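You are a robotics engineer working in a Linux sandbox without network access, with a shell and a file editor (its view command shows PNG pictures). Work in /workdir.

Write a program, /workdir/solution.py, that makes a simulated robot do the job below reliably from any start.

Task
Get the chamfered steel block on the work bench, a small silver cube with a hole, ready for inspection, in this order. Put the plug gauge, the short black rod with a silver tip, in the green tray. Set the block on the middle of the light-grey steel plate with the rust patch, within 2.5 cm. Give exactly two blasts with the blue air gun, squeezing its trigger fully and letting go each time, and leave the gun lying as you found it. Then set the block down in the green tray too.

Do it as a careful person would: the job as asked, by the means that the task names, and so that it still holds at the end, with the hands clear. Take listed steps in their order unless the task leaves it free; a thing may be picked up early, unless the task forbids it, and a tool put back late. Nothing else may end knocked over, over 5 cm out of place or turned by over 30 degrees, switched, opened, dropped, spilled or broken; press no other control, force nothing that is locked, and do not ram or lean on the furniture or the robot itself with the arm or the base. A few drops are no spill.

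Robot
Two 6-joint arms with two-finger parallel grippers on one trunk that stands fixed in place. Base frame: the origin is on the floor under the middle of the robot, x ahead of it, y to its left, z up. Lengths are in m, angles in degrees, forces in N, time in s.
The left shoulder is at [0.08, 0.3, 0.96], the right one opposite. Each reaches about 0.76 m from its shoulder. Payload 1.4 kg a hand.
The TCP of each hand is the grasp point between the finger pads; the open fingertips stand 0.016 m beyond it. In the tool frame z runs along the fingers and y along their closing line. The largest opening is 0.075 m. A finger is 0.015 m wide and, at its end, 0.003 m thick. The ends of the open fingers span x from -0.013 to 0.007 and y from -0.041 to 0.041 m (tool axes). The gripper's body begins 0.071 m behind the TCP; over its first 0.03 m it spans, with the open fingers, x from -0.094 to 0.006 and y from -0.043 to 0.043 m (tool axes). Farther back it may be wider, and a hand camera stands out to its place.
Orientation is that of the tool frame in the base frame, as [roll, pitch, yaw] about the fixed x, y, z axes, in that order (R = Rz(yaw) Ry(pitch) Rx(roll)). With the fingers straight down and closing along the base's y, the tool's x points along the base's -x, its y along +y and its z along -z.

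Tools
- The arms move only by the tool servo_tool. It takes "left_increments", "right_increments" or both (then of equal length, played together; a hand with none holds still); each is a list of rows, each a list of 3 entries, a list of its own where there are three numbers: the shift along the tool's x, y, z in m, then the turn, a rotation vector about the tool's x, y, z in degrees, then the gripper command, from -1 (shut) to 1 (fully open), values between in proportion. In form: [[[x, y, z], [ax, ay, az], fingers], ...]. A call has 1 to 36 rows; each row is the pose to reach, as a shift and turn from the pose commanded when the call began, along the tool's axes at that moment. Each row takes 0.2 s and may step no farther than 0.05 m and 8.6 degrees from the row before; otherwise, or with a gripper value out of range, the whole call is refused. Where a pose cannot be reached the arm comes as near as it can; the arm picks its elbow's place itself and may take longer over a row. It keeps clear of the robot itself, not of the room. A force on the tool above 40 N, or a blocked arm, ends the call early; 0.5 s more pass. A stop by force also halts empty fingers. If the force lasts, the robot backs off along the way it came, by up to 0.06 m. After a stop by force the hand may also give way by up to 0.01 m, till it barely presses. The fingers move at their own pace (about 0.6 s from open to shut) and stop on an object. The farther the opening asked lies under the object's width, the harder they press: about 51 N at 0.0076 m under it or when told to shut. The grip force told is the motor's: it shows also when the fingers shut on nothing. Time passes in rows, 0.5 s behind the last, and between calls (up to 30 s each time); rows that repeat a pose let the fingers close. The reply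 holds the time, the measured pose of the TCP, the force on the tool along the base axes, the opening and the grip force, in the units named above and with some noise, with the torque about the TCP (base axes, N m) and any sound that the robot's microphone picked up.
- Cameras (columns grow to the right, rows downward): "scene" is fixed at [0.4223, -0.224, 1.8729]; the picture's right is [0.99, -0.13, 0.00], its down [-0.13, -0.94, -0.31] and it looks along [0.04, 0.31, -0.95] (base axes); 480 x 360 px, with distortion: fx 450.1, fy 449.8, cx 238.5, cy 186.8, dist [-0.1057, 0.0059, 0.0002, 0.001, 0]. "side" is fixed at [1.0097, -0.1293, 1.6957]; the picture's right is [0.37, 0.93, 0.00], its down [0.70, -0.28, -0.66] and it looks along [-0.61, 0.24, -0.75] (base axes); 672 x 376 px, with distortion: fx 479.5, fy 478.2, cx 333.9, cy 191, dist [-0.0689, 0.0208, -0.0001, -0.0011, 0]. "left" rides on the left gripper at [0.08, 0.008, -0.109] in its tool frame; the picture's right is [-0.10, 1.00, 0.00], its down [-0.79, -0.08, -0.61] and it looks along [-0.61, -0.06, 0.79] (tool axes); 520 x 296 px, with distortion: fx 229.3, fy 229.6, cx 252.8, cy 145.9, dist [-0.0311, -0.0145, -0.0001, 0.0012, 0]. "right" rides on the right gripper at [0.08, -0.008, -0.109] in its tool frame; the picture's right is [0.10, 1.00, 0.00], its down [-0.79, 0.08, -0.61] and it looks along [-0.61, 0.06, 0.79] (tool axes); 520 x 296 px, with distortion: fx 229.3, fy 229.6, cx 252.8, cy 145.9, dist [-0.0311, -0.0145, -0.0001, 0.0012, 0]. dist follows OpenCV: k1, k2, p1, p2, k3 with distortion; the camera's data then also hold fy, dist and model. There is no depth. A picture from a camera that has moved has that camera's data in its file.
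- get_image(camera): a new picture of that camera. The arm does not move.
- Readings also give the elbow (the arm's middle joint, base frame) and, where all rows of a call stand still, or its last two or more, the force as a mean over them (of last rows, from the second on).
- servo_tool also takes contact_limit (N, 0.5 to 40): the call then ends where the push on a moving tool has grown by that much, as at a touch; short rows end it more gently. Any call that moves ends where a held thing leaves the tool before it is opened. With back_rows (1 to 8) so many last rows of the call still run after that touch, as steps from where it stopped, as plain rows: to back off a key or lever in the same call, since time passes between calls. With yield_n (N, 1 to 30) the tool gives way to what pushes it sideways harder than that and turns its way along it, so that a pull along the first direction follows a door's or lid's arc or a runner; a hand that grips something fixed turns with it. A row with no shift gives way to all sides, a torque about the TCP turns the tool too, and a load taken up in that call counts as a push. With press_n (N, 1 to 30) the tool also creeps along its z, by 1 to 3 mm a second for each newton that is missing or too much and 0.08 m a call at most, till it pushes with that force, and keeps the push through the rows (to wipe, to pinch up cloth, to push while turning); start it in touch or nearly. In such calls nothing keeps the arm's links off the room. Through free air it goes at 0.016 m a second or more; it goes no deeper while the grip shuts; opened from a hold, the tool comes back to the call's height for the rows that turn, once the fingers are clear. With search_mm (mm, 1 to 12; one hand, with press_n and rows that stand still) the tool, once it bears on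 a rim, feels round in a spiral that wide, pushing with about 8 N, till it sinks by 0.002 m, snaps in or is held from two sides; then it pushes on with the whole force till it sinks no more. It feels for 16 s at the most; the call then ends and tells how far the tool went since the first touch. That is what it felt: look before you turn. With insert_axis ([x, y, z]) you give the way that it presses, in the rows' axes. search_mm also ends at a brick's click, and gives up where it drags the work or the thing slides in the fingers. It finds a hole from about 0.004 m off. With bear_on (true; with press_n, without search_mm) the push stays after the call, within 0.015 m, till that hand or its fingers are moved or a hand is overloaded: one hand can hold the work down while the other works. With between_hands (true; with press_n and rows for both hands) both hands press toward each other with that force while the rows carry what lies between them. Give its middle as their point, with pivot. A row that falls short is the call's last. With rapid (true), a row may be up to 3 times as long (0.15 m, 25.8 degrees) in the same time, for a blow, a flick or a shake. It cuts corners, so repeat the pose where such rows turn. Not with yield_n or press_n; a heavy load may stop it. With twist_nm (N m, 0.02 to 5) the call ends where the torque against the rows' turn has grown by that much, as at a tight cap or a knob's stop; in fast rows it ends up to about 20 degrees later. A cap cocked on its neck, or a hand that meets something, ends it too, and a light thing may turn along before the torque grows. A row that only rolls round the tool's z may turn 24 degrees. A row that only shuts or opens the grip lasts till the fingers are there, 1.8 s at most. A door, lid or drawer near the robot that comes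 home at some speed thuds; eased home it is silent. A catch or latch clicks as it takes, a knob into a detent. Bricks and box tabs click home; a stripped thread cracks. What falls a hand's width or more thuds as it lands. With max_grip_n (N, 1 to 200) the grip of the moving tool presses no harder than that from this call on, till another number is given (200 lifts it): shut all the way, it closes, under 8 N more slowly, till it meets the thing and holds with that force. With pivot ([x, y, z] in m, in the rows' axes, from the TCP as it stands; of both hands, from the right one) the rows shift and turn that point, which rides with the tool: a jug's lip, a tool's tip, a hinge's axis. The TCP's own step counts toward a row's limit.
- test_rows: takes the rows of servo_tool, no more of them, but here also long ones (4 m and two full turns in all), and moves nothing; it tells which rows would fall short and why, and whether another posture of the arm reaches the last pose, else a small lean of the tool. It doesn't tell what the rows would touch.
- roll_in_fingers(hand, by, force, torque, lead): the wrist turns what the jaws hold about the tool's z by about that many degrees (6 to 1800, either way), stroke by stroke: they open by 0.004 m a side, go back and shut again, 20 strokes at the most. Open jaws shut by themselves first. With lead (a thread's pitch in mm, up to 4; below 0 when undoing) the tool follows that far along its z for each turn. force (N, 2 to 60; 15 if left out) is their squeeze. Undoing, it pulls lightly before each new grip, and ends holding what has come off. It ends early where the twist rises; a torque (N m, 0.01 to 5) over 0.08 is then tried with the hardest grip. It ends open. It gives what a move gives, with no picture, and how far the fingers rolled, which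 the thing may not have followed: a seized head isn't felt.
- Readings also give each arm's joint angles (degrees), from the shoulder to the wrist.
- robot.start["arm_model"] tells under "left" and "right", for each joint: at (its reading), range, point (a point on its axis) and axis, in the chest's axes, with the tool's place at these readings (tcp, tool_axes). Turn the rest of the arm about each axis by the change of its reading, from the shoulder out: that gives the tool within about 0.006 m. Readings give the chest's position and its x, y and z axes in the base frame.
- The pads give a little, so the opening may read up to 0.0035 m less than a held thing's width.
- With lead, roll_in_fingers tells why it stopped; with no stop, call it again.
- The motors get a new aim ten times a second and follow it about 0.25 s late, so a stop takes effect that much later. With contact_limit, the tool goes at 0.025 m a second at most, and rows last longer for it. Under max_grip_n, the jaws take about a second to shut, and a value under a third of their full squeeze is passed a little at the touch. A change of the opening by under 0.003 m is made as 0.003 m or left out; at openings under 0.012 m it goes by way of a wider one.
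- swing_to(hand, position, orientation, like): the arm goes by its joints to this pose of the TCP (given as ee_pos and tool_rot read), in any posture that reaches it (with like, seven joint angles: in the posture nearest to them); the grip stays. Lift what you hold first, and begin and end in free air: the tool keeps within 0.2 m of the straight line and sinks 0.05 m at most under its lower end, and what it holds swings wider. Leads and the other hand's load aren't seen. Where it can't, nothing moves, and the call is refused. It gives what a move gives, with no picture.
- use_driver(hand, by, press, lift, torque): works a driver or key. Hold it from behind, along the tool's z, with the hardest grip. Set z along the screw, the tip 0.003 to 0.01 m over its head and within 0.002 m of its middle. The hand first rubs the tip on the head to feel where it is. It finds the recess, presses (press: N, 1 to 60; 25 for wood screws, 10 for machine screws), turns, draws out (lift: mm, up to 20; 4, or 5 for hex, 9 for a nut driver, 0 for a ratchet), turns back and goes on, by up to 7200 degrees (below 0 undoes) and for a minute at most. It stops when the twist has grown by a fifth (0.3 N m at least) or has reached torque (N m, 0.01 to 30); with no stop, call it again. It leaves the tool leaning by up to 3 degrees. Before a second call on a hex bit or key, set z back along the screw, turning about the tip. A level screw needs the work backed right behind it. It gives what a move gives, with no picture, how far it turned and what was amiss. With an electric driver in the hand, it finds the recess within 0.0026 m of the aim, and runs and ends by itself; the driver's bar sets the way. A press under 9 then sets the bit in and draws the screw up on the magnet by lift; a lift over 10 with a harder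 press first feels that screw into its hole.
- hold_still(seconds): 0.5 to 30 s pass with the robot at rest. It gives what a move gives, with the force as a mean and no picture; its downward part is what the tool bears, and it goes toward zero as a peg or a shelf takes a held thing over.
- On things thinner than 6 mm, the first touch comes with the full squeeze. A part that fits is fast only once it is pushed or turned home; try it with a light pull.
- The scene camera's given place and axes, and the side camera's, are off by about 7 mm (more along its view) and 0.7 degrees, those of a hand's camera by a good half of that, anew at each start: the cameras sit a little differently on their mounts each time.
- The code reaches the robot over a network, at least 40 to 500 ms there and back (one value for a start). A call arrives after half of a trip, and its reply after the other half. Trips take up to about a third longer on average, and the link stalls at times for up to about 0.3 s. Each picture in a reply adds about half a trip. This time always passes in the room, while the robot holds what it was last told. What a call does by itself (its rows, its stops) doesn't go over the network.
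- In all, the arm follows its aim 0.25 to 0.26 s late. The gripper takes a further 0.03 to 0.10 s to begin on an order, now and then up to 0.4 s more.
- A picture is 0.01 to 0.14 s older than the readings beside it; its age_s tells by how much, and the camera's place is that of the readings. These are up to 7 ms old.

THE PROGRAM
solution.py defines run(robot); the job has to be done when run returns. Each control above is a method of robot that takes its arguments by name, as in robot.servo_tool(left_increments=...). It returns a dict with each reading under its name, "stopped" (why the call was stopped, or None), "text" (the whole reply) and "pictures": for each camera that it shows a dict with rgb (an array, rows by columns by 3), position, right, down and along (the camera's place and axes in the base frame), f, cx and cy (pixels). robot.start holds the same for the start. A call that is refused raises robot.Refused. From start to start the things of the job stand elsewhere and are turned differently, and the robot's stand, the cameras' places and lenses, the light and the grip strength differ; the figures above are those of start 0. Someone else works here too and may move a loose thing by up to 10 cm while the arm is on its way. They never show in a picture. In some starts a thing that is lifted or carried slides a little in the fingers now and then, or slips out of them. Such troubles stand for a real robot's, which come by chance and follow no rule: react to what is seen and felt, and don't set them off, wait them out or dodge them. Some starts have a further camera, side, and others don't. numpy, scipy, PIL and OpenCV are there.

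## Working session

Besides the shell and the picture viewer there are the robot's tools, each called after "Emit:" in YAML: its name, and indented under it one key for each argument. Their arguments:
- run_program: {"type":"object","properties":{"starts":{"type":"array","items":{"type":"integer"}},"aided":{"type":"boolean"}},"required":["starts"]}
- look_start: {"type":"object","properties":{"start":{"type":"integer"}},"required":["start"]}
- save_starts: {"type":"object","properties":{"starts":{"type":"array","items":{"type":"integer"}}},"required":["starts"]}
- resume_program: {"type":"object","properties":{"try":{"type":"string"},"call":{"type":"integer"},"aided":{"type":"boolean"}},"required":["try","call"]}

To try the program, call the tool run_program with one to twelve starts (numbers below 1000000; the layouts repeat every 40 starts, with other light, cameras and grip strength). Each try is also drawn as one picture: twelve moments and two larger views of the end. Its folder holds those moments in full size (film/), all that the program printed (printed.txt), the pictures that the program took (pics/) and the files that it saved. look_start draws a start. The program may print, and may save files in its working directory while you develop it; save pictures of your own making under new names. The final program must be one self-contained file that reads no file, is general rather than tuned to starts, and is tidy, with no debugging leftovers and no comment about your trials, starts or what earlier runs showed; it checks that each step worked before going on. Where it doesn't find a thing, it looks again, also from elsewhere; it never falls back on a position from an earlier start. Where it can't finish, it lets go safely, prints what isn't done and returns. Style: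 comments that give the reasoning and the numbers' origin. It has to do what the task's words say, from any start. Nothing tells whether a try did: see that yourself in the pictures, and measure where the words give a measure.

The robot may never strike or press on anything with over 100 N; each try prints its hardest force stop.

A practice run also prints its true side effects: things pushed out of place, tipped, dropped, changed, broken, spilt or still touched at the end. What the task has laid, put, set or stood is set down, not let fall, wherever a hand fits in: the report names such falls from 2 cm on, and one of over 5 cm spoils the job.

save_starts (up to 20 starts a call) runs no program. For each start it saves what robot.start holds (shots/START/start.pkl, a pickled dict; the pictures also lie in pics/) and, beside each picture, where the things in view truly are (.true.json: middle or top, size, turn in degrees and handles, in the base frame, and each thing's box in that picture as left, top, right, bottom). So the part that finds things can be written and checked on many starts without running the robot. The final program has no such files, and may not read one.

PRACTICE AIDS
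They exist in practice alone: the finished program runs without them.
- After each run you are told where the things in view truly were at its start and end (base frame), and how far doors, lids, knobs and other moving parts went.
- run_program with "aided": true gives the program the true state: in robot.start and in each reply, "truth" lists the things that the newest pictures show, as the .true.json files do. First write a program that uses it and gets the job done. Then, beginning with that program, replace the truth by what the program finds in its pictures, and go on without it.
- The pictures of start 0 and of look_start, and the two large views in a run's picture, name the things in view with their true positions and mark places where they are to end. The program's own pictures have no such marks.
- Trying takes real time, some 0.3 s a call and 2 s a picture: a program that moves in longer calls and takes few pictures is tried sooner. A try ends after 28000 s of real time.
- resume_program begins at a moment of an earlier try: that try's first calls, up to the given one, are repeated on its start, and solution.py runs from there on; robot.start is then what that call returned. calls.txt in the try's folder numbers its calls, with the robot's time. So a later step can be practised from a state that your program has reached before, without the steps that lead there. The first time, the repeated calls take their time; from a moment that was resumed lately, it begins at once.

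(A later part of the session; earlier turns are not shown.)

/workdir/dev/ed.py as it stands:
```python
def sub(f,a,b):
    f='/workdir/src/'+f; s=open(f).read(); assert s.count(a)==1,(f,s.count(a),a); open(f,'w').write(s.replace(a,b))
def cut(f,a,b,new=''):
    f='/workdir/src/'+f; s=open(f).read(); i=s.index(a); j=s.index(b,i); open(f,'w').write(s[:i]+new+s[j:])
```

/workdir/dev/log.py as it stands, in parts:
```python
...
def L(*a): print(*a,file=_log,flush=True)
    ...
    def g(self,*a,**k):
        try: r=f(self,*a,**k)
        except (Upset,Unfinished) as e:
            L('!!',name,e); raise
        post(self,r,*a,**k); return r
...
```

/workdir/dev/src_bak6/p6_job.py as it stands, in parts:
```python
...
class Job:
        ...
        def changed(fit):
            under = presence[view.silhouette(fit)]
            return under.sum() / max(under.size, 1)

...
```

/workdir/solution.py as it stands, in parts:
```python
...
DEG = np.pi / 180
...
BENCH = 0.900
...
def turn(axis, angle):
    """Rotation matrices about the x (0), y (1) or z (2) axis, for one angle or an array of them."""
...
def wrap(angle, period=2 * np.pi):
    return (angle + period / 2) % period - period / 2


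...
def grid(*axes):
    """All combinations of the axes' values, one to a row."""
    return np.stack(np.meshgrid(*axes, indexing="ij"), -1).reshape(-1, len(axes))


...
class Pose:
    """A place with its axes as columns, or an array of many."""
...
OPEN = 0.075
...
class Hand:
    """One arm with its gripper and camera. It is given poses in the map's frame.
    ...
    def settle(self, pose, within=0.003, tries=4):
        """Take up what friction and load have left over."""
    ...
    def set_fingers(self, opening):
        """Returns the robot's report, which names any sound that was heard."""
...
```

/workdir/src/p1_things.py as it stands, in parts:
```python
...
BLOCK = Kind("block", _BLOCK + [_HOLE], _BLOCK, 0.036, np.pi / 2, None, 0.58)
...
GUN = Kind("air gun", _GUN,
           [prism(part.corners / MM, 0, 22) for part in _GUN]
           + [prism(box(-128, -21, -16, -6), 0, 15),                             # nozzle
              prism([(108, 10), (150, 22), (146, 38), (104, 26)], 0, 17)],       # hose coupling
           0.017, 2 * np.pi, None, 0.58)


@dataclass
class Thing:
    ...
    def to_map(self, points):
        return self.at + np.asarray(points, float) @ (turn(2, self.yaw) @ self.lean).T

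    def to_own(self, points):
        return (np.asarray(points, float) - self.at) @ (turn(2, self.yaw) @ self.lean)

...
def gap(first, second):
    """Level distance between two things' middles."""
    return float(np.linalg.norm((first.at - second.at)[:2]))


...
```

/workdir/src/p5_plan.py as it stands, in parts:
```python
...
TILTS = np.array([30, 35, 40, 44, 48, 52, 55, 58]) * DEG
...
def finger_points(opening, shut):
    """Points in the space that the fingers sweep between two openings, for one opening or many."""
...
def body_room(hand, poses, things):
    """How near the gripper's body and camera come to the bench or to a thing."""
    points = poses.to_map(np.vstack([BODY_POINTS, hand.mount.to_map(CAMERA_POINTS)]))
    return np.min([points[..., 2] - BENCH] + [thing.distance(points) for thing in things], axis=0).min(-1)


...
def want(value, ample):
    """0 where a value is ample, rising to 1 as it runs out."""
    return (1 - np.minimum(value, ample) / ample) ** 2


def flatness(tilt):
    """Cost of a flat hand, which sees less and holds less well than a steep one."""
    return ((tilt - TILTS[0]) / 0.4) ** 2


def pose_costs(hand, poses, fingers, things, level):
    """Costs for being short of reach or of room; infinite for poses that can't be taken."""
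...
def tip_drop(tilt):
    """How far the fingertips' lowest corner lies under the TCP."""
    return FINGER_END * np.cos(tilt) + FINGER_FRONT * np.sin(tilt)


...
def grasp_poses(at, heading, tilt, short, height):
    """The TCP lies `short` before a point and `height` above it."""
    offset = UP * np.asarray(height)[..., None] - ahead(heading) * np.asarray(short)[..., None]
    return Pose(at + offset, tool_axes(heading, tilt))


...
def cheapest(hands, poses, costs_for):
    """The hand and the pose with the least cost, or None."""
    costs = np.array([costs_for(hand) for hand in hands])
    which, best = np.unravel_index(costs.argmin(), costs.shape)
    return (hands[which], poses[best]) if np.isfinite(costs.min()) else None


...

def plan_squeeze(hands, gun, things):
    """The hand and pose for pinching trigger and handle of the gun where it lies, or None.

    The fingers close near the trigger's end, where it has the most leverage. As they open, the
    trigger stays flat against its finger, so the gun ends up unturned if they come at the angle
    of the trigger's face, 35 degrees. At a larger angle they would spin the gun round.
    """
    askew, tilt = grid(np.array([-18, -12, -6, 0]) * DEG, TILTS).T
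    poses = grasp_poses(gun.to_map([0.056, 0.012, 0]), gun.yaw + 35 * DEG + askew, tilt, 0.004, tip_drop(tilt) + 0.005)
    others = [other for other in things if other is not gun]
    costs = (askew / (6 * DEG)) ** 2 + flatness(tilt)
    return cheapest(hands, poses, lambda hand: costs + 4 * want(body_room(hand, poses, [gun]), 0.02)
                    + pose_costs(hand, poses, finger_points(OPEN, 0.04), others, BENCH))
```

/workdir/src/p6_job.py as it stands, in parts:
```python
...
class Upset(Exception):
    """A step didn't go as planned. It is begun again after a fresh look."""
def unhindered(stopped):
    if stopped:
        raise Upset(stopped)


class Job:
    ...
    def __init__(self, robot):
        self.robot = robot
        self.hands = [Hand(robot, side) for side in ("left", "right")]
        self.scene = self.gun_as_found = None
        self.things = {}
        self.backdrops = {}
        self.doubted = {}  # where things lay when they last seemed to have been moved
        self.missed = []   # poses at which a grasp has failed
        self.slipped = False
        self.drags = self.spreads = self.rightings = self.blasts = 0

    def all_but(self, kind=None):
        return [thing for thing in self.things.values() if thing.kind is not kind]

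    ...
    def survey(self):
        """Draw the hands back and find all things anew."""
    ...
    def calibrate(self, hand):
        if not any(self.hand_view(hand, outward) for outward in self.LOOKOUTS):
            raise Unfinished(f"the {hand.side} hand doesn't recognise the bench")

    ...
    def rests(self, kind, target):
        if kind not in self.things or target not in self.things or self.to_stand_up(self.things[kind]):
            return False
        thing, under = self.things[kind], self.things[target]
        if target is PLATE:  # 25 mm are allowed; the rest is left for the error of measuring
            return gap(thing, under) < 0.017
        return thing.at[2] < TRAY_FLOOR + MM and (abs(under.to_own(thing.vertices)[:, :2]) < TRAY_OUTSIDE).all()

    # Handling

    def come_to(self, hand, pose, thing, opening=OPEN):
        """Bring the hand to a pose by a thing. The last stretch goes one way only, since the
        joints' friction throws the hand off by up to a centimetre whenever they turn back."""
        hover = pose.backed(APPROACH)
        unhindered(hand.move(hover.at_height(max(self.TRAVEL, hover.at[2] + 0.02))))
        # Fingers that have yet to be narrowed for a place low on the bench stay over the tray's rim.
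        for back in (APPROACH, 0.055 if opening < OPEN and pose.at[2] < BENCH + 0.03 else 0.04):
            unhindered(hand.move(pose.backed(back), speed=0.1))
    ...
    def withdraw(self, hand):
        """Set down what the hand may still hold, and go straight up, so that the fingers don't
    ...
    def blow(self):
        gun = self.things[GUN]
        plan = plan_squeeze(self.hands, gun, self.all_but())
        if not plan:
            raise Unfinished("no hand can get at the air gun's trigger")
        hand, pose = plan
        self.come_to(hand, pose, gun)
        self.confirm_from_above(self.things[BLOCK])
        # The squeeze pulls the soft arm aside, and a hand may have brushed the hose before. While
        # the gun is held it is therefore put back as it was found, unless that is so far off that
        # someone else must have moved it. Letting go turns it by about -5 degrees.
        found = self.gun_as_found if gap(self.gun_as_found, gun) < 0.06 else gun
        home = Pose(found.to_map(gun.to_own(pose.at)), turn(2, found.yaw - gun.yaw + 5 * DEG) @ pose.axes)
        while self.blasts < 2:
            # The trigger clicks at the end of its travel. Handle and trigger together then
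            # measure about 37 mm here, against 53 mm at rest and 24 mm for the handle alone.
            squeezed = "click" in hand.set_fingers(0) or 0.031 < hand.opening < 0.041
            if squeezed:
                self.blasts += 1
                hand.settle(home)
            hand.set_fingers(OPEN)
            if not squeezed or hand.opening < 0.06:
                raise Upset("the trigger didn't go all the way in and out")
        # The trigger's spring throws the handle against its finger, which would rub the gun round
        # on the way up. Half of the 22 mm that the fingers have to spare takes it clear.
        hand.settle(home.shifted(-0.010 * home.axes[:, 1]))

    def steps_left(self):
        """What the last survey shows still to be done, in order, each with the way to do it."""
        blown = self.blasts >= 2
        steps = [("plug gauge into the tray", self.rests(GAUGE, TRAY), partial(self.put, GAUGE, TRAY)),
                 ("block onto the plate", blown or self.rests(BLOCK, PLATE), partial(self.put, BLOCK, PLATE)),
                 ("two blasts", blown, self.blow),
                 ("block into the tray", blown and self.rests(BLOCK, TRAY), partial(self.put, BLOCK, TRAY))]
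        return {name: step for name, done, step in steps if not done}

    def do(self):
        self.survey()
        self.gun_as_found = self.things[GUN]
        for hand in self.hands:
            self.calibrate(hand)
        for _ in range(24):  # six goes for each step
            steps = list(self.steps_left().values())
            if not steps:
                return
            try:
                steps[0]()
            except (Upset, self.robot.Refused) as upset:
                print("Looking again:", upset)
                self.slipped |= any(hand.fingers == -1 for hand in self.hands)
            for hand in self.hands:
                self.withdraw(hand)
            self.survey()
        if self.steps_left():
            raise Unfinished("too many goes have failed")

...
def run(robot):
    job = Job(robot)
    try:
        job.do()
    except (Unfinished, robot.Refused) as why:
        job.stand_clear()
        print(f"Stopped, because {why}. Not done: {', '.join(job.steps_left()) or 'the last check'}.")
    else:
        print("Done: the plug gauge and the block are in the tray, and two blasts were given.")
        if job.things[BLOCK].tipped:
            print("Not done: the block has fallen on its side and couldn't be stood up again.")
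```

```bash
cd /workdir/runs; sed -n 180,215p 051_start254/calls.txt | cut -c1-200; echo; sed -n 150,185p 051_start259/calls.txt | cut -c1-200; cat ../dev/log.py; ls ../dev
```

```text
180 268.4 s get_image
181 271.5 s servo_tool
182 272.7 s servo_tool
183 273.9 s hold_still
184 274.0 s get_image
185 275.9 s servo_tool
186 277.1 s hold_still
187 277.2 s get_image
188 279.5 s servo_tool
189 280.5 s servo_tool
190 281.6 s servo_tool
191 281.7 s get_image
192 283.5 s servo_tool
193 284.6 s hold_still
194 285.6 s servo_tool
195 286.4 s servo_tool
196 287.2 s servo_tool
197 287.9 s servo_tool
198 289.0 s servo_tool
199 290.0 s hold_still
200 292.1 s servo_tool
201 293.2 s hold_still
202 294.1 s servo_tool
203 294.9 s servo_tool
204 295.6 s servo_tool
205 296.6 s servo_tool
206 297.7 s hold_still
207 298.7 s servo_tool
208 299.5 s servo_tool
209 300.7 s servo_tool
210 304.1 s servo_tool
211 304.2 s get_image
212 311.8 s servo_tool
213 312.8 s servo_tool
214 314.0 s hold_still
215 314.1 s get_image

150 213.5 s servo_tool
151 214.7 s hold_still
152 214.8 s get_image
153 217.0 s servo_tool
154 218.1 s servo_tool
155 218.9 s servo_tool
156 219.0 s get_image
157 220.3 s servo_tool
158 221.4 s hold_still
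159 222.4 s servo_tool
160 223.2 s servo_tool
161 224.2 s servo_tool
162 225.0 s servo_tool
163 226.0 s servo_tool
164 227.1 s hold_still
165 229.1 s servo_tool
166 230.2 s hold_still
167 231.0 s servo_tool
168 231.8 s servo_tool
169 232.9 s servo_tool
170 234.0 s hold_still
171 235.0 s servo_tool
172 235.9 s servo_tool
173 237.1 s servo_tool
174 240.1 s servo_tool
175 240.3 s get_image
176 250.6 s servo_tool
177 251.6 s servo_tool
178 252.8 s hold_still
179 252.9 s get_image
180 254.8 s servo_tool
181 256.0 s hold_still
182 256.1 s get_image
183 258.3 s servo_tool
184 259.3 s servo_tool
185 260.1 s servo_tool


# ---- dev logging
np.set_printoptions(suppress=True,linewidth=200)
_log=open('log.txt','w')
def L(*a): print(*a,file=_log,flush=True)
def _st(h):
    p=h.pose
    return f"{h.side[0]} t{h.reply['t']:.1f} at {(p.at*1000).round(1)} tilt {np.arccos(-p.axes[2,2])/DEG:.1f} lead {((h.aim.at-h.read.at)*1000).round(0)} op {h.opening*1000:.1f} {h.reply.get('stopped') or ''}{' OUT' if 'out of reach' in h.reply.get('text','') else ''}"
def _wrap(cls,name,post):
    f=getattr(cls,name)
    def g(self,*a,**k):
        try: r=f(self,*a,**k)
        except (Upset,Unfinished) as e:
            L('!!',name,e); raise
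        post(self,r,*a,**k); return r
    setattr(cls,name,g)
def _txt(h):
    t=h.reply['text']; m=re.findall(r'[^\n]*(?:sound|hear|hiss|thud|click)[^\n]*',t)
    return ' '.join(m)[:200]
_wrap(Hand,'move',lambda h,r,*p,**k:L('  move',_st(h),'err',((h.pose.at-p[-1].at)*1000).round(1),f'{h.pose.angle_to(p[-1])/DEG:.1f}'))
_wrap(Hand,'drive',lambda h,r,*p,**k:_txt(h) and L('  SOUND',_txt(h)))
_wrap(Hand,'set_fingers',lambda h,r,o:L(' fingers',o,_st(h),h.reply[h.side+'_grip_force'],_txt(h)))
_wrap(Hand,'bear_down',lambda h,r,p,d:L(' down',_st(h),'dz %.1f'%((h.pose.at[2]-p.at[2])*1000)))
_look=Hand.look
def _l(h,*a,**k):
    b=h.pose; r=_look(h,*a,**k); L(' look',r[1],((h.pose.at-b.at)*1000).round(1),h.mount_shift*1000); return r
Hand.look=_l
def _th(t): return f"{t.kind.name} {(t.at*1000).round(0)} {t.yaw/DEG:.0f} s{t.score:.2f}"+(f" lean{np.arccos(t.lean[2,2])/DEG:.0f}" if t.lean[2,2]<.999 else "")+(" TIPPED" if t.tipped else "")
_wrap(Job,'survey',lambda j,r:L('SURVEY',' | '.join(_th(t) for t in j.things.values())))
_bf=best_fit
def best_fit(view,thing,reach,*a):
    f=_bf(view,thing,reach,*a)
    if reach>.01: L(' fit',thing.kind.name,((f.at-thing.at)*1000).round(1),f'{(f.yaw-thing.yaw)/DEG:.0f} s{f.score:.2f}')
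    return f
_pt=Job.plan
def _plan(j,thing,target):
    p=_pt(j,thing,target)
    if thing.tipped and p: L('RIGHT',f"{p.hand.side[0]}>{p.target.kind.name[0]} T{np.arccos(thing.crown[2])/DEG:.0f} dir{wrap(thing.yaw)/DEG:.0f}",f"turn{wrap(p.swing)/DEG:.0f}" if p.twist is LEVEL else f"p{np.arctan2(p.twist[0,2],p.twist[2,2])/DEG:.0f} r{np.arctan2(p.twist[1,0],p.twist[1,1])/DEG:.0f} lean{lean_after(p.grasp[None],thing,p.twist)[0]/DEG:.0f}")
    L(' ERR',[(h.errors/np.array([DEG]*6+[MM]*3)).round(1).tolist() for h in j.hands])
    L('PLAN',thing.kind.name,target.kind.name,p and f"{p.hand.side} cost {p.cost:.1f} tilt {np.arccos(-p.grasp.axes[2,2])/DEG:.0f} grasp {((p.grasp.at-thing.at)*1000).round(0)} spot {(target.to_own(p.spot)*1000).round(0)} swing {wrap(p.swing)/DEG:.0f} open {p.opening*1000:.0f}")
    return p
Job.plan=_plan
_pd=plan_drag
def plan_drag(*a):
    p=_pd(*a); L('DRAG',p and f"{p[0].side} tilt {np.arccos(-p[1].axes[2,2])/DEG:.0f} xz {p[1].axes[:,0].round(2)} way {(p[2]*1000).round(0)}"); return p
_ps=plan_squeeze
def plan_squeeze(hands,gun,*a):
    p=_ps(hands,gun,*a); L('GUN',p and f"{p[0].side} tilt {np.arccos(-p[1].axes[2,2])/DEG:.0f} head {wrap(np.arctan2(p[1].axes[1,2],p[1].axes[0,2])-gun.yaw)/DEG:.0f}"); return p
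_sp=plan_spread
def plan_spread(hands,gauge,*a):
    p=_sp(hands,gauge,*a); L('SPREAD',p and f"{p[0].side} tilt {np.arccos(-p[1].axes[2,2])/DEG:.0f} at {((p[1].at-gauge.at)*1000).round()}"); return p
_fd=Job.find
def _find(j,v,k,**kw):
    f=_fd(j,v,k,**kw)
    if v is not j.scene or kw: L(' FIND',k.name,f and _th(f),'gap %.0f'%(gap(f,j.things[k])*1000) if f and k in j.things else '')
    return f
Job.find=_find
_rf=Job.confirm_from_above
def _cfa(j,t):
    import builtins
    global refine
    r0=refine
    def r1(v,t):
        f=r0(v,t); L(' above',t.kind.name,f'{f.score/t.score:.2f} gap {gap(f,t)*1000:.0f}'); return f
    refine=r1
    try: _rf(j,t)
    finally: refine=r0
Job.confirm_from_above=_cfa
for _n_ in ('put','blow'): _wrap(Job,_n_,lambda *a,**k:None)
_sl_=Hand.slide
def _slide(h,load):
    r=_sl_(h,load); L(f' slide {r*1000:.0f} under {(h.pose.at[2]+(load.vertices@h.pose.axes[2]).min())*1000:.0f}'); return r
Hand.slide=_slide
_dr_=Hand.drive
def _drive(h,aims,**k):
    t0=h.reply['t']; r=_dr_(h,aims,**k)
    if aims and h.fingers==-1:
        dj=(h.linkage.inverse(aims[-1])[0]-h.linkage.inverse(h.read)[0])/DEG
        L('   jl',dj.round(1),'bend %.0f'%(h.linkage.inverse(h.read)[0][2]/DEG),'rows',len(aims),'dt %.1f'%(h.reply['t']-t0),'F',np.round(h.reply[h.side+'_wrist_force']),r or '')
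    return r
Hand.drive=_drive
a.txt
avg.py
b.txt
both.pkl
build.py
cases.pkl
check.py
common.py
drop.py
e.py
ed.py
exp1.py
exp2.py
exp3.py
exp4.py
exp5.py
exp_lib.py
f1.py
f2.py
f3.py
f4.py
fallen.pkl
final_v1.py
final_v2.py
fing.pkl
g1.py
gap.py
gd.pkl
gd2.pkl
gun.py
gunend.py
gunseq.py
held.py
kin.py
lib0.py
log.py
mkcases.py
mont.py
moved.pkl
moved.py
noblow.py
o.png
o2.png
r1.py
r2.py
r3.py
reach.py
reg.py
rep.py
rim.py
rr.py
sheet.py
sheet0.png
sheet12.png
sheet24.png
sheet36.png
src.py
src_bak1
src_bak2
src_bak3
src_bak4
src_bak5
src_bak6
src_bak7
src_bak8
survey.py
survey.txt
t_case.py
t_feas.py
t_find.py
t_first.py
t_g31.py
t_g38.py
t_gap.py
t_gauge.py
t_gd.py
t_gd2.py
t_gd3.py
t_hand.py
t_hyp.py
t_l4.py
t_load.py
t_load2.py
t_look.py
t_look2.py
t_mc.py
t_plan.py
t_reach.py
t_reg.py
t_rep.py
t_right.py
t_seq.py
t_side.py
t_side2.py
t_side3.py
t_tilt.py
tab.py
tw.pkl
z.py
```

```bash
cd /workdir/dev; cat build.py ed.py src.py; for f in rr.py rep.py noblow.py e.py; do echo "--- $f"; head -50 $f; done; for r in 046 049 050; do echo; echo $r; tail -32 ../runs/${r}_start249/solution.py; done; cat ../src/p3_arm.py | head -70
```

```text
import sys
from src import source
open('/workdir/solution.py','w').write(source(sys.argv[2] if len(sys.argv)>2 else 'p4')+open(sys.argv[1]).read() if len(sys.argv)>1 else source())
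def sub(f,a,b):
    f='/workdir/src/'+f; s=open(f).read(); assert s.count(a)==1,(f,s.count(a),a); open(f,'w').write(s.replace(a,b))
def cut(f,a,b,new=''):
    f='/workdir/src/'+f; s=open(f).read(); i=s.index(a); j=s.index(b,i); open(f,'w').write(s[:i]+new+s[j:])
import glob
def source(upto='p9'):
    return ''.join(open(f).read() for f in sorted(glob.glob('/workdir/src/p*.py')) if f.split('/')[-1][:2]<=upto)
--- rr.py
"""digest of rim runs"""
import sys,glob,re
for d in sorted(glob.glob(f'/workdir/runs/{sys.argv[1]}*')):
    o=[]
    for l in open(d+'/log.txt'):
        l=l.strip()
        if l.startswith('DROP'): o.append('\n   '+l)
        elif l.startswith('TRUTH') and o:
            m=re.search(r"'tilt': (\S+?)[,}]",l); o.append('true'+(m[1] if m else '?'))
        elif l.startswith('SURVEY') and o:
            b=l.split('block')[-1]; o.append('seen'+('T' if 'TIPPED' in b else 'U')+(re.search(r'lean\d+',b)[0] if 'lean' in b else '')+re.search(r' s(\d\.\d+)',b)[0])
        elif l.startswith('RIGHT'): o.append('['+l[6:]+']')
        elif l.startswith('PLAN block') and o: o.append('c'+(re.search(r'cost (\S+)',l)[1]+' t'+re.search(r'tilt (\S+)',l)[1] if 'cost' in l else 'NONE'))
        elif l.startswith('!!') and 'practice' not in l and o: o.append(l[:80])
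        elif l.startswith('DRAG') and o: o.append('DRAG')
    print(d.split('/')[-1],' '.join(o))
--- rep.py
"""short digest of runs: python3 rep.py first [last]"""
import sys,glob,re
a=int(sys.argv[1]); b=int(sys.argv[2]) if len(sys.argv)>2 else 9999
for d in sorted(glob.glob('/workdir/runs/*_start*'),key=lambda d:int(d.split('/')[-1].split('_')[0])):
    n=int(d.split('/')[-1].split('_')[0])
    if not a<=n<=b: continue
    try: Ls=open(d+'/log.txt').read().splitlines()
    except OSError: print(d,'no log'); continue
    o=[]; gun=[]
    for i,l in enumerate(Ls):
        l=l.strip()
        if l.startswith('PLAN'):
            if l.startswith('PLAN block tray') and Ls[i+1].startswith('PLAN plug'): continue
            m=re.match(r'PLAN (\w+).* (\w+) (left|right) cost (\S+) tilt (\d+)',l)
            o.append(f'[{m[1][0]}>{m[2][0]} {m[3][0]} c{m[4]} t{m[5]}]' if m else '[NONE]')
        elif l.startswith(('DRAG','GUN','SPREAD')): o.append('['+l+']')
        elif l.startswith('!!'): o.append(l[:90])
        elif l.startswith('above'): o.append('ab'+l.split()[-3]+'/'+l.split()[-1])
        elif l.startswith('FIND'): o.append('F'+(re.search(r' s(\d\.\d+)',l)[1]+'/'+l.split()[-1] if 'None' not in l else 'none'))
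        elif l.startswith('look False'): o.append('LOOKFAIL')
        elif l.startswith('fit'): o.append(re.search(r's(\d\.\d+)',l)[1])
        elif l.startswith('fingers 0 '): o.append('op'+re.search(r'op (\S+)',l)[1])
        elif l.startswith('slide'): o.append(l.split()[1]+'^'+l.split()[3][1:])
        elif l.startswith('down'): o.append('dz'+l.split('dz ')[1])
        elif l.startswith('SOUND'): o.append('<'+l[13:30]+'>')
        elif l.startswith('SURVEY'):
            m=re.search(r'air gun \[(.*?)\] (\S+)',l); gun.append(m[2])
    print(d.split('/')[-1],' '.join(o),'gunyaw',gun[:1],gun[-1:])
--- noblow.py
def _blow(j): j.blasts=2
Job.blow=_blow
--- e.py


# ---- dev logging
np.set_printoptions(suppress=True,linewidth=200)
_log=open('log.txt','w')
def L(*a): print(*a,file=_log,flush=True)
def _st(h):
    p=h.pose
    return f"{h.side[0]} t{h.reply['t']:.1f} at {(p.at*1000).round(1)} tilt {np.arccos(-p.axes[2,2])/DEG:.1f} lead {((h.aim.at-h.read.at)*1000).round(0)} op {h.opening*1000:.1f} {h.reply.get('stopped') or ''}{' OUT' if 'out of reach' in h.reply.get('text','') else ''}"
def _wrap(cls,name,post):
    f=getattr(cls,name)
    def g(self,*a,**k):
        try: r=f(self,*a,**k)
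        except (Upset,Unfinished) as e:
            L('!!',name,e); raise
        post(self,r,*a,**k); return r
    setattr(cls,name,g)
def _txt(h):
    t=h.reply['text']; m=re.findall(r'[^\n]*(?:sound|hear|hiss|thud|click)[^\n]*',t)
    return ' '.join(m)[:200]
_wrap(Hand,'move',lambda h,r,*p,**k:L('  move',_st(h),'err',((h.pose.at-p[-1].at)*1000).round(1),f'{h.pose.angle_to(p[-1])/DEG:.1f}'))
_wrap(Hand,'drive',lambda h,r,*p,**k:_txt(h) and L('  SOUND',_txt(h)))
_wrap(Hand,'set_fingers',lambda h,r,o:L(' fingers',o,_st(h),h.reply[h.side+'_grip_force'],_txt(h)))
_wrap(Hand,'bear_down',lambda h,r,p,d:L(' down',_st(h),'dz %.1f'%((h.pose.at[2]-p.at[2])*1000)))
_look=Hand.look
def _l(h,*a,**k):
    b=h.pose; r=_look(h,*a,**k); L(' look',r[1],((h.pose.at-b.at)*1000).round(1),h.mount_shift*1000); return r
Hand.look=_l
def _th(t): return f"{t.kind.name} {(t.at*1000).round(0)} {t.yaw/DEG:.0f} s{t.score:.2f}"+(f" lean{np.arccos(t.lean[2,2])/DEG:.0f}" if t.lean[2,2]<.999 else "")+(" TIPPED" if t.tipped else "")
_wrap(Job,'survey',lambda j,r:L('SURVEY',' | '.join(_th(t) for t in j.things.values())))
_bf=best_fit
def best_fit(view,thing,reach,*a):
    f=_bf(view,thing,reach,*a)
    if reach>.01: L(' fit',thing.kind.name,((f.at-thing.at)*1000).round(1),f'{(f.yaw-thing.yaw)/DEG:.0f} s{f.score:.2f}')
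    return f
_pt=Job.plan
def _plan(j,thing,target):
    p=_pt(j,thing,target)
    if thing.tipped and p: L('RIGHT',f"{p.hand.side[0]}>{p.target.kind.name[0]} T{np.arccos(thing.crown[2])/DEG:.0f} dir{wrap(thing.yaw)/DEG:.0f}",f"turn{wrap(p.swing)/DEG:.0f}" if p.twist is LEVEL else f"p{np.arctan2(p.twist[0,2],p.twist[2,2])/DEG:.0f} r{np.arctan2(p.twist[1,0],p.twist[1,1])/DEG:.0f} lean{lean_after(p.grasp[None],thing,p.twist)[0]/DEG:.0f}")
    L(' ERR',[(h.errors/np.array([DEG]*6+[MM]*3)).round(1).tolist() for h in j.hands])
    L('PLAN',thing.kind.name,target.kind.name,p and f"{p.hand.side} cost {p.cost:.1f} tilt {np.arccos(-p.grasp.axes[2,2])/DEG:.0f} grasp {((p.grasp.at-thing.at)*1000).round(0)} spot {(target.to_own(p.spot)*1000).round(0)} swing {wrap(p.swing)/DEG:.0f} open {p.opening*1000:.0f}")
    return p
Job.plan=_plan
_pd=plan_drag
def plan_drag(*a):
    p=_pd(*a); L('DRAG',p and f"{p[0].side} tilt {np.arccos(-p[1].axes[2,2])/DEG:.0f} xz {p[1].axes[:,0].round(2)} way {(p[2]*1000).round(0)}"); return p
_ps=plan_squeeze
def plan_squeeze(hands,gun,*a):
    p=_ps(hands,gun,*a); L('GUN',p and f"{p[0].side} tilt {np.arccos(-p[1].axes[2,2])/DEG:.0f} head {wrap(np.arctan2(p[1].axes[1,2],p[1].axes[0,2])-gun.yaw)/DEG:.0f}"); return p
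_sp=plan_spread

046
def run(robot):
    print(robot.start.get("stopped"), "|", robot.start.get("text", "")[:300].replace("\n", " | "))

049
def run(robot):
    s = robot.start
    print(s.get("stopped"), "|", [l for l in s.get("text", "").split("\n") if not l.startswith(("left", "chest"))])

050
def run(robot):
    s = robot.start
    print(s.get("stopped"), "|", [l for l in s.get("text", "").split("\n") if not l.startswith(("left", "chest"))])
    r = robot.hold_still(seconds=0.5)
    print(r["right_opening"], r["right_ee_pos"], r["right_wrist_force"])
# ---------------------------------------------------------------------------------------------
# The arm's geometry
# ---------------------------------------------------------------------------------------------

@dataclass
class Pose:
    """A place with its axes as columns, or an array of many."""
    at: np.ndarray
    axes: np.ndarray

    def __getitem__(self, index):
        return Pose(self.at[index], self.axes[index])

    @property
    def heading(self):
        """The way that the fingers point, seen from above."""
        return np.arctan2(self.axes[..., 1, 2], self.axes[..., 0, 2])

    def to_map(self, points):
        return self.at[..., None, :] + np.asarray(points, float) @ np.swapaxes(self.axes, -1, -2)

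    def shifted(self, shift):
        return Pose(self.at + shift, self.axes)

    def at_height(self, height):
        return Pose(self.at * [1, 1, 0] + height * UP, self.axes)

    def backed(self, distance):
        """Drawn back along the fingers, but at 45 degrees to the bench or more, so that even a
        flat hand comes in over what lies in front of a thing, such as the air hose."""
        way = -self.axes[..., 2]
        way[..., 2] = np.maximum(way[..., 2], np.hypot(way[..., 0], way[..., 1]))
        return self.shifted(distance * way / np.linalg.norm(way, axis=-1, keepdims=True))

    def towards(self, other, share):
        turned = Rotation.from_rotvec(share * rotation_vector(other.axes @ self.axes.T)).as_matrix()
        return Pose(self.at + share * (other.at - self.at), turned @ self.axes)

    def angle_to(self, other):
        return float(np.linalg.norm(rotation_vector(other.axes @ self.axes.T)))


def tool_axes(heading, tilt, roll=0.0):
    """Fingers tilted from straight down towards a heading; without roll they close level."""
    return turn(2, heading) @ turn(1, np.pi - np.asarray(tilt)) @ turn(2, roll)


class Linkage:
    """Closed-form kinematics, with the sizes taken from the robot's arm model.

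    A turntable carries three links in an upright plane, and then a wrist that yaws and rolls.
    The six joints are counted so that all are 0 with the arm stretched straight up.
    """

    def __init__(self, start, side):
        model = start["arm_model"][side]
        points = np.array(model["point"]) + start["chest position"]
        turntable, shoulder, _, elbow, pitch, on_yaw_axis, on_roll_axis = points
        roll_axis = np.array(model["axis"][6])
        wrist = on_roll_axis + roll_axis * (roll_axis @ (on_yaw_axis - on_roll_axis))
        links = np.diff([shoulder, elbow, pitch, wrist], axis=0)
        self.lengths = np.linalg.norm(links, axis=1)
        self.base = np.array([*turntable[:2], shoulder[2]])
        self.shoulder_offset = np.linalg.norm(shoulder - self.base)
        self.tool = np.array(model["tool_axes"]) @ (np.array(model["tcp"]) + start["chest position"] - wrist)
        # The forearm is cranked, so the elbow is straight at a reading above zero.
        crank = model["at"][3] * DEG - np.arccos(links[0] @ links[1] / (self.lengths[0] * self.lengths[1]))
        ranges = np.delete(np.array(model["range"]), 2, axis=0) * DEG
        self.ranges = ranges + np.array([0, 0, -crank, crank, -np.pi / 2, 0])[:, None]
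```

```bash
cd /workdir/dev; diff -r ../src src_bak8 && echo "src = bak8"; python3 - <<'E'
from ed import *
cut('p5_plan.py','def plan_squeeze(hands, gun, things):','\n\n\n' if False else '                    + pose_costs(hand, poses, finger_points(OPEN, 0.04), others, BENCH))\n','@@')
sub('p5_plan.py','@@                    + pose_costs(hand, poses, finger_points(OPEN, 0.04), others, BENCH))\n',
'''def plan_squeeze(hands, gun, things):
    """The hand and pose for pinching trigger and handle of the gun where it lies, or None.

    The fingers close near the trigger's end, where it has the most leverage. As they open, the
    trigger stays flat against its finger, so the gun ends up unturned if they come at the angle
    of the trigger's face, 35 degrees. At a larger angle they would spin the gun round.
    """
    askew, tilt = grid(np.array([-18, -12, -6, 0]) * DEG, TILTS).T
    poses = grasp_poses(gun.to_map([0.056, 0.012, 0]), gun.yaw + 35 * DEG + askew, tilt, 0.004, tip_drop(tilt) + 0.005)
    others = [other for other in things if other is not gun]
    costs = (askew / (6 * DEG)) ** 2 + flatness(tilt)
    return cheapest(hands, poses, lambda hand: costs + 4 * want(body_room(hand, poses, [gun]), 0.02)
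                    + pose_costs(hand, poses, finger_points(OPEN, 0.04), others, BENCH))


def plan_hold(hands, gun, others):
    """The hand and pose for holding the gun by the front of its barrel, or None.

    The pads reach up to 19 mm past the TCP. So they end short of the trigger's hinge, and can't fire it.
    """
    poses = grasp_poses(gun.to_map([-0.020, -0.0135, 0]), np.full(len(TILTS), gun.yaw), TILTS, 0, tip_drop(TILTS) + 0.004)
    return cheapest(hands, poses, lambda hand: flatness(TILTS)
                    + pose_costs(hand, poses, finger_points(OPEN, BARREL), others, BENCH))


def along_with(pose, thing, goal):
    """Where a hand that holds a thing at this pose must go for the thing to lie like `goal`."""
    return Pose(goal.to_map(thing.to_own(pose.at)), turn(2, goal.yaw - thing.yaw) @ pose.axes)
''')
sub('p1_things.py','''           0.017, 2 * np.pi, None, 0.58)

''','''           0.017, 2 * np.pi, None, 0.58)
BARREL = 0.023  # its width

''')
sub('p6_job.py','self.drags = self.spreads = self.rightings = self.blasts = 0','self.drags = self.spreads = self.rightings = self.blasts = self.nudges = 0')
sub('p6_job.py','''        found = self.gun_as_found if gap(self.gun_as_found, gun) < 0.06 else gun
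        home = Pose(found.to_map(gun.to_own(pose.at)), turn(2, found.yaw - gun.yaw + 5 * DEG) @ pose.axes)
''','''        if gap(self.gun_as_found, gun) > 0.06:
            self.gun_as_found = gun
        home = along_with(pose, gun, self.gun_as_found)
        home = Pose(home.at, turn(2, 5 * DEG) @ home.axes)
''')
sub('p6_job.py','''    def steps_left(self):''','''    def put_gun_back(self):
        """Slide the gun along the bench to where it was found."""
        gun = self.things[GUN]
        self.nudges += 1
        plan = plan_hold(self.hands, gun, self.all_but(GUN))
        if not plan:
            raise Upset("no hand can get at the air gun's barrel")
        hand, pose = plan
        self.come_to(hand, pose, gun)
        hand.set_fingers(0)
        if abs(hand.opening - BARREL) > 0.006:
            raise Upset("the fingers didn't close on the air gun's barrel")
        unhindered(hand.settle(along_with(pose, gun, self.gun_as_found)))
        hand.set_fingers(OPEN)

    def steps_left(self):''')
sub('p6_job.py','''                 ("two blasts", blown, self.blow),
''','''                 ("two blasts", blown, self.blow),
                 ("gun as it was found", not blown or self.gun_in_place() or self.nudges >= 3, self.put_gun_back),
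''')
sub('p6_job.py','''    # Handling
''','''    def gun_in_place(self):
        """Within about a third of the 5 cm and 30 degrees by which a thing may end up changed."""
        gun, found = self.things.get(GUN), self.gun_as_found
        return gun is not None and gap(gun, found) < 0.018 and abs(wrap(gun.yaw - found.yaw)) < 10 * DEG

    # Handling
''')
sub('p6_job.py','''        if job.things[BLOCK].tipped:
''','''        if not job.gun_in_place():
            print("Not done: the air gun couldn't be put back quite as it was found.")
        if job.things[BLOCK].tipped:
''')
sub('p6_job.py','for _ in range(24):  # six goes for each step','for _ in range(27):  # six goes for each step of the task, and three for putting the gun back')
E
diff -r src_bak8 ../src; grep -n "FINGER_\w* =" ../src/*.py
cat > t_back.py <<'E'
exec(open('/workdir/dev/log.py').read())
E
(cat log.py; cat <<'E'

_ph=plan_hold
def plan_hold(hands,gun,*a):
    p=_ph(hands,gun,*a); L('HOLD',p and f"{p[0].side} tilt {np.arccos(-p[1].axes[2,2])/DEG:.0f}"); return p
_sf=Hand.set_fingers
def run(robot):
    j=Job(robot); j.survey(); g0=j.things[GUN]
    for h in j.hands: j.calibrate(h)
    def about(g,a,sh):
        c=g.to_map([.03,0,0]); return replace(g,yaw=g.yaw+a,at=c+turn(2,a)@(g.at-c)+sh)
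    for goal in (about(g0,-20*DEG,[0,-.005,0]),g0,about(g0,15*DEG,[.01,-.02,0]),g0):
        j.gun_as_found=goal
        try: j.put_gun_back()
        except Upset as e: print('upset',e)
        for h in j.hands: j.withdraw(h)
        j.survey(); g=j.things[GUN]
        print(f'goal {wrap(goal.yaw-g0.yaw)/DEG:.0f}: off {wrap(g.yaw-goal.yaw)/DEG:.1f} deg {((g.at-goal.at)*1000).round()[:2]}', j.gun_in_place())
E
) > t_back.py; python3 build.py t_back.py p9; python3 -c "import ast;ast.parse(open('/workdir/solution.py').read())"; awk 'length>120' ../src/*.py
```

```text
src = bak8
diff -r src_bak8/p1_things.py ../src/p1_things.py
76a77
> BARREL = 0.023  # its width
diff -r src_bak8/p5_plan.py ../src/p5_plan.py
311a312,326
> def plan_hold(hands, gun, others):
>     """The hand and pose for holding the gun by the front of its barrel, or None.
> 
>     The pads reach up to 19 mm past the TCP. So they end short of the trigger's hinge, and can't fire it.
>     """
>     poses = grasp_poses(gun.to_map([-0.020, -0.0135, 0]), np.full(len(TILTS), gun.yaw), TILTS, 0, tip_drop(TILTS) + 0.004)
>     return cheapest(hands, poses, lambda hand: flatness(TILTS)
>                     + pose_costs(hand, poses, finger_points(OPEN, BARREL), others, BENCH))
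> 
> 
> def along_with(pose, thing, goal):
>     """Where a hand that holds a thing at this pose must go for the thing to lie like `goal`."""
>     return Pose(goal.to_map(thing.to_own(pose.at)), turn(2, goal.yaw - thing.yaw) @ pose.axes)
> 
> 
diff -r src_bak8/p6_job.py ../src/p6_job.py
29c29
<         self.drags = self.spreads = self.rightings = self.blasts = 0
---
>         self.drags = self.spreads = self.rightings = self.blasts = self.nudges = 0
170a171,175
>     def gun_in_place(self):
>         """Within about a third of the 5 cm and 30 degrees by which a thing may end up changed."""
>         gun, found = self.things.get(GUN), self.gun_as_found
>         return gun is not None and gap(gun, found) < 0.018 and abs(wrap(gun.yaw - found.yaw)) < 10 * DEG
> 
315,316c320,323
<         found = self.gun_as_found if gap(self.gun_as_found, gun) < 0.06 else gun
<         home = Pose(found.to_map(gun.to_own(pose.at)), turn(2, found.yaw - gun.yaw + 5 * DEG) @ pose.axes)
---
>         if gap(self.gun_as_found, gun) > 0.06:
>             self.gun_as_found = gun
>         home = along_with(pose, gun, self.gun_as_found)
>         home = Pose(home.at, turn(2, 5 * DEG) @ home.axes)
330a338,352
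>     def put_gun_back(self):
>         """Slide the gun along the bench to where it was found."""
>         gun = self.things[GUN]
>         self.nudges += 1
>         plan = plan_hold(self.hands, gun, self.all_but(GUN))
>         if not plan:
>             raise Upset("no hand can get at the air gun's barrel")
>         hand, pose = plan
>         self.come_to(hand, pose, gun)
>         hand.set_fingers(0)
>         if abs(hand.opening - BARREL) > 0.006:
>             raise Upset("the fingers didn't close on the air gun's barrel")
>         unhindered(hand.settle(along_with(pose, gun, self.gun_as_found)))
>         hand.set_fingers(OPEN)
> 
336a359
>                  ("gun as it was found", not blown or self.gun_in_place() or self.nudges >= 3, self.put_gun_back),
345c368
<         for _ in range(24):  # six goes for each step
---
>         for _ in range(27):  # six goes for each step of the task, and three for putting the gun back
375a399,400
>         if not job.gun_in_place():
>             print("Not done: the air gun couldn't be put back quite as it was found.")
../src/p3_arm.py:108:FINGER_Z = np.array([-66, -52, -46, -38, -30, -22, -15, -8, 0, 7, 14]) * MM
../src/p3_arm.py:109:FINGER_BACK = np.array([23, 23, 20.2, 16.8, 13.5, 10.1, 7.1, 5.3, 4.0, 2.7, 1.5]) * MM
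../src/p3_arm.py:110:FINGER_FRONT = 0.007  # x of the face that is turned to the hand camera
../src/p3_arm.py:111:FINGER_END = 0.016
    poses = grasp_poses(gun.to_map([-0.020, -0.0135, 0]), np.full(len(TILTS), gun.yaw), TILTS, 0, tip_drop(TILTS) + 0.004)
```

Emit:
run_program:
  starts: [19,4,15,29,26]

```text
start 19: the program ran to its end; ended at 154 s after 92 calls; force stops 0; side effects: none; picture: runs/052_start19/film.png
truly, at the start (base frame, m): plug gauge middle [0.51, 0.0, 0.925], turned 180.0 degrees; green tray middle [0.508, 0.227, 0.914], turned -87.0 degrees; chamfered steel block middle [0.681, -0.146, 0.918], turned -91.0 degrees; steel plate middle [0.51, 0.0, 0.908], turned -90.0 degrees; blue air gun trigger middle [0.536, -0.18, 0.91], turned to -0.0 degrees (shut 0.0, open 14.0); green tray top [0.508, 0.227, 0.902], turned -88.0 degrees; steel slug middle [0.471, 0.48, 0.908], turned 180.0 degrees; steel slug middle [0.49, 0.461, 0.908], turned 180.0 degrees; air blow gun middle [0.503, -0.194, 0.911], turned -5.0 degrees; scrap tin middle [0.49, 0.48, 0.93], turned -180.0 degrees; steel slug middle [0.49, 0.499, 0.908], turned -180.0 degrees; steel slug middle [0.509, 0.48, 0.908], turned 180.0 degrees; wire brush middle [0.58, 0.66, 0.92], turned -100.0 degrees; vice jaw middle [0.738, 0.36, 0.943], slid to 0.0 (shut -0.03, open 0.052)
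truly, at the end (base frame, m): plug gauge middle [0.51, 0.0, 0.925], turned 180.0 degrees; green tray middle [0.508, 0.227, 0.914], turned -87.0 degrees; chamfered steel block middle [0.681, -0.146, 0.918], turned -91.0 degrees; steel plate middle [0.51, 0.0, 0.908], turned -90.0 degrees; blue air gun trigger middle [0.55, -0.188, 0.91], turned to -0.0 degrees (shut 0.0, open 14.0); green tray top [0.508, 0.227, 0.902], turned -88.0 degrees; steel slug middle [0.471, 0.48, 0.908], turned 180.0 degrees; scrap tin middle [0.49, 0.48, 0.93], turned -180.0 degrees; steel slug middle [0.49, 0.461, 0.908], turned 180.0 degrees; steel slug middle [0.49, 0.499, 0.908], turned -180.0 degrees; steel slug middle [0.509, 0.48, 0.908], turned 180.0 degrees; air blow gun middle [0.514, -0.193, 0.911], turned -21.0 degrees; wire brush middle [0.58, 0.66, 0.92], turned -100.0 degrees; vice jaw middle [0.738, 0.36, 0.943], slid to 0.0 (shut -0.03, open 0.052)
truly, parts that move: blue air gun trigger turns from 0 (shut) to 14 (open) degrees: -0 at the start, -0 to -0 on the way, -0 at the end; vice jaw slides from -30 (shut) to 52 (open) mm: 0 at the start, 0 to 0 on the way, 0 at the end
goal -20: off 0.0 deg [ 3. -0.] True
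goal 0: off -17.0 deg [7. 2.] False
goal 15: off -57.2 deg [ 17. -10.] False
goal 0: off -15.5 deg [11. -0.] False

start 4: the program ran to its end; ended at 166 s after 96 calls; force stops 0; side effects: none; picture: runs/052_start4/film.png
truly, at the start (base frame, m): plug gauge middle [0.608, 0.099, 0.925], turned 135.0 degrees; green tray middle [0.793, 0.163, 0.914], turned 134.0 degrees; chamfered steel block middle [0.654, -0.132, 0.918], turned 149.0 degrees; steel plate middle [0.608, 0.099, 0.908], turned -135.0 degrees; blue air gun trigger middle [0.499, -0.046, 0.91], turned to -0.0 degrees (shut 0.0, open 14.0); green tray top [0.793, 0.163, 0.902], turned 133.0 degrees; air blow gun middle [0.465, -0.033, 0.911], turned -49.0 degrees
truly, at the end (base frame, m): plug gauge middle [0.608, 0.099, 0.925], turned 135.0 degrees; green tray middle [0.793, 0.163, 0.914], turned 134.0 degrees; chamfered steel block middle [0.654, -0.132, 0.918], turned 149.0 degrees; steel plate middle [0.608, 0.099, 0.908], turned -135.0 degrees; blue air gun trigger middle [0.491, -0.065, 0.91], turned to -0.0 degrees (shut 0.0, open 14.0); green tray top [0.793, 0.163, 0.902], turned 133.0 degrees; air blow gun middle [0.465, -0.041, 0.911], turned -71.0 degrees
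truly, parts that move: blue air gun trigger turns from 0 (shut) to 14 (open) degrees: -0 at the start, -0 to -0 on the way, -0 at the end
goal -20: off 0.0 deg [-1. -4.] True
goal 0: off -20.0 deg [ 5. -2.] False
goal 15: off -60.7 deg [ -1. -26.] False
goal 0: off -22.5 deg [-1. -6.] False

start 15: the program ran to its end; ended at 168 s after 91 calls; force stops 0; side effects: none; picture: runs/052_start15/film.png
truly, at the start (base frame, m): plug gauge middle [0.56, 0.1, 0.925], turned 180.0 degrees; green tray middle [0.641, 0.3, 0.914], turned 167.0 degrees; chamfered steel block middle [0.733, 0.08, 0.918], turned 147.0 degrees; steel plate middle [0.56, 0.1, 0.908], turned -90.0 degrees; blue air gun trigger middle [0.586, -0.08, 0.91], turned to -0.0 degrees (shut 0.0, open 14.0); green tray top [0.641, 0.3, 0.902], turned 166.0 degrees; air blow gun middle [0.553, -0.095, 0.911], turned -4.0 degrees; scrap tin middle [0.54, 0.58, 0.93], turned -180.0 degrees; vice jaw middle [0.788, 0.46, 0.943], slid to 0.0 (shut -0.03, open 0.052)
truly, at the end (base frame, m): plug gauge middle [0.56, 0.1, 0.925], turned 180.0 degrees; green tray middle [0.641, 0.3, 0.914], turned 167.0 degrees; chamfered steel block middle [0.733, 0.08, 0.918], turned 147.0 degrees; steel plate middle [0.56, 0.1, 0.908], turned -90.0 degrees; blue air gun trigger middle [0.591, -0.098, 0.91], turned to -0.0 degrees (shut 0.0, open 14.0); green tray top [0.641, 0.3, 0.902], turned 166.0 degrees; air blow gun middle [0.555, -0.099, 0.911], turned -28.0 degrees; vice jaw middle [0.788, 0.46, 0.943], slid to 0.0 (shut -0.03, open 0.052); wire brush middle [0.63, 0.76, 0.92], turned -100.0 degrees
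truly, parts that move: blue air gun trigger turns from 0 (shut) to 14 (open) degrees: -0 at the start, -0 to -0 on the way, -0 at the end; vice jaw slides from -30 (shut) to 52 (open) mm: 0 at the start, 0 to 0 on the way, 0 at the end
goal -20: off 0.0 deg [ 9. -5.] True
goal 0: off -12.5 deg [ 7. -2.] False
goal 15: off -58.7 deg [ 19. -27.] False
goal 0: off -19.5 deg [ 4. -7.] False

start 29: the program ran to its end; ended at 157 s after 96 calls; force stops 0; side effects: bench gun was pushed out of place; picture: runs/052_start29/film.png
truly, at the start (base frame, m): plug gauge middle [0.61, 0.0, 0.925], turned 180.0 degrees; green tray middle [0.647, 0.209, 0.914], turned -23.0 degrees; chamfered steel block middle [0.798, -0.074, 0.918], turned -151.0 degrees; steel plate middle [0.61, 0.0, 0.908], turned -90.0 degrees; blue air gun trigger middle [0.636, -0.18, 0.91], turned to -0.0 degrees (shut 0.0, open 14.0); green tray top [0.647, 0.209, 0.902], turned -24.0 degrees; steel slug middle [0.571, 0.48, 0.908], turned 180.0 degrees; steel slug middle [0.59, 0.461, 0.908], turned 180.0 degrees; air blow gun middle [0.603, -0.195, 0.911], turned -4.0 degrees; scrap tin middle [0.59, 0.48, 0.93], turned -180.0 degrees; steel slug middle [0.59, 0.499, 0.908], turned -180.0 degrees; steel slug middle [0.609, 0.48, 0.908], turned 180.0 degrees; wire brush middle [0.68, 0.66, 0.92], turned -100.0 degrees; vice jaw middle [0.838, 0.36, 0.943], slid to 0.0 (shut -0.03, open 0.052)
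truly, at the end (base frame, m): plug gauge middle [0.61, 0.0, 0.925], turned 180.0 degrees; green tray middle [0.647, 0.209, 0.914], turned -23.0 degrees; chamfered steel block middle [0.798, -0.074, 0.918], turned -151.0 degrees; steel plate middle [0.61, 0.0, 0.908], turned -90.0 degrees; blue air gun trigger middle [0.655, -0.204, 0.91], turned to -0.0 degrees (shut 0.0, open 14.0); green tray top [0.647, 0.209, 0.902], turned -24.0 degrees; steel slug middle [0.571, 0.48, 0.908], turned 180.0 degrees; scrap tin middle [0.59, 0.48, 0.93], turned -180.0 degrees; steel slug middle [0.59, 0.461, 0.908], turned 180.0 degrees; steel slug middle [0.59, 0.499, 0.908], turned -180.0 degrees; steel slug middle [0.609, 0.48, 0.908], turned 180.0 degrees; air blow gun middle [0.62, -0.2, 0.911], turned -34.0 degrees; wire brush middle [0.68, 0.66, 0.92], turned -100.0 degrees
truly, parts that move: blue air gun trigger turns from 0 (shut) to 14 (open) degrees: -0 at the start, -0 to -0 on the way, -0 at the end; vice jaw slides from -30 (shut) to 52 (open) mm: 0 at the start, 0 to 0 on the way, 0 at the end
goal -20: off 0.0 deg [ 1. -3.] True
goal 0: off -16.0 deg [ 2. -2.] False
goal 15: off -61.7 deg [13. -8.] False
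goal 0: off -32.0 deg [17. -6.] False

start 26: the program ran to its end; ended at 162 s after 91 calls; force stops 0; side effects: none; picture: runs/052_start26/film.png
truly, at the start (base frame, m): plug gauge middle [0.51, -0.05, 0.925], turned 180.0 degrees; green tray middle [0.551, 0.146, 0.914], turned 1.0 degrees; chamfered steel block middle [0.671, -0.196, 0.918], turned 120.0 degrees; steel plate middle [0.51, -0.05, 0.908], turned -90.0 degrees; blue air gun trigger middle [0.547, -0.245, 0.91], turned to -0.0 degrees (shut 0.0, open 14.0); green tray top [0.551, 0.146, 0.902], turned 0.0 degrees; steel slug middle [0.471, 0.43, 0.908], turned 180.0 degrees; steel slug middle [0.49, 0.411, 0.908], turned 180.0 degrees; scrap tin middle [0.49, 0.43, 0.93], turned -180.0 degrees; steel slug middle [0.49, 0.449, 0.908], turned -180.0 degrees; steel slug middle [0.509, 0.43, 0.908], turned 180.0 degrees; air blow gun middle [0.511, -0.243, 0.911], turned -30.0 degrees; wire brush middle [0.58, 0.61, 0.92], turned -100.0 degrees; vice jaw middle [0.738, 0.31, 0.943], slid to 0.0 (shut -0.03, open 0.052)
truly, at the end (base frame, m): plug gauge middle [0.51, -0.05, 0.925], turned 180.0 degrees; green tray middle [0.551, 0.146, 0.914], turned 1.0 degrees; chamfered steel block middle [0.671, -0.196, 0.918], turned 120.0 degrees; steel plate middle [0.51, -0.05, 0.908], turned -90.0 degrees; blue air gun trigger middle [0.548, -0.252, 0.91], turned to -0.0 degrees (shut 0.0, open 14.0); green tray top [0.551, 0.146, 0.902], turned 0.0 degrees; steel slug middle [0.471, 0.43, 0.908], turned 180.0 degrees; scrap tin middle [0.49, 0.43, 0.93], turned -180.0 degrees; steel slug middle [0.49, 0.411, 0.908], turned 180.0 degrees; steel slug middle [0.49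, 0.449, 0.908], turned -180.0 degrees; steel slug middle [0.509, 0.43, 0.908], turned 180.0 degrees; air blow gun middle [0.512, -0.248, 0.911], turned -34.0 degrees; wire brush middle [0.58, 0.61, 0.92], turned -100.0 degrees; vice jaw middle [0.738, 0.31, 0.943], slid to 0.0 (shut -0.03, open 0.052)
truly, parts that move: blue air gun trigger turns from 0 (shut) to 14 (open) degrees: -0 at the start, -0 to -0 on the way, -0 at the end; vice jaw slides from -30 (shut) to 52 (open) mm: 0 at the start, 0 to 0 on the way, 0 at the end
goal -20: off -3.5 deg [ 10. -19.] False
goal 0: off -3.8 deg [-1. -4.] True
goal 15: off -36.7 deg [ 23. -26.] False
goal 0: off -4.5 deg [ 0. -5.] True
```

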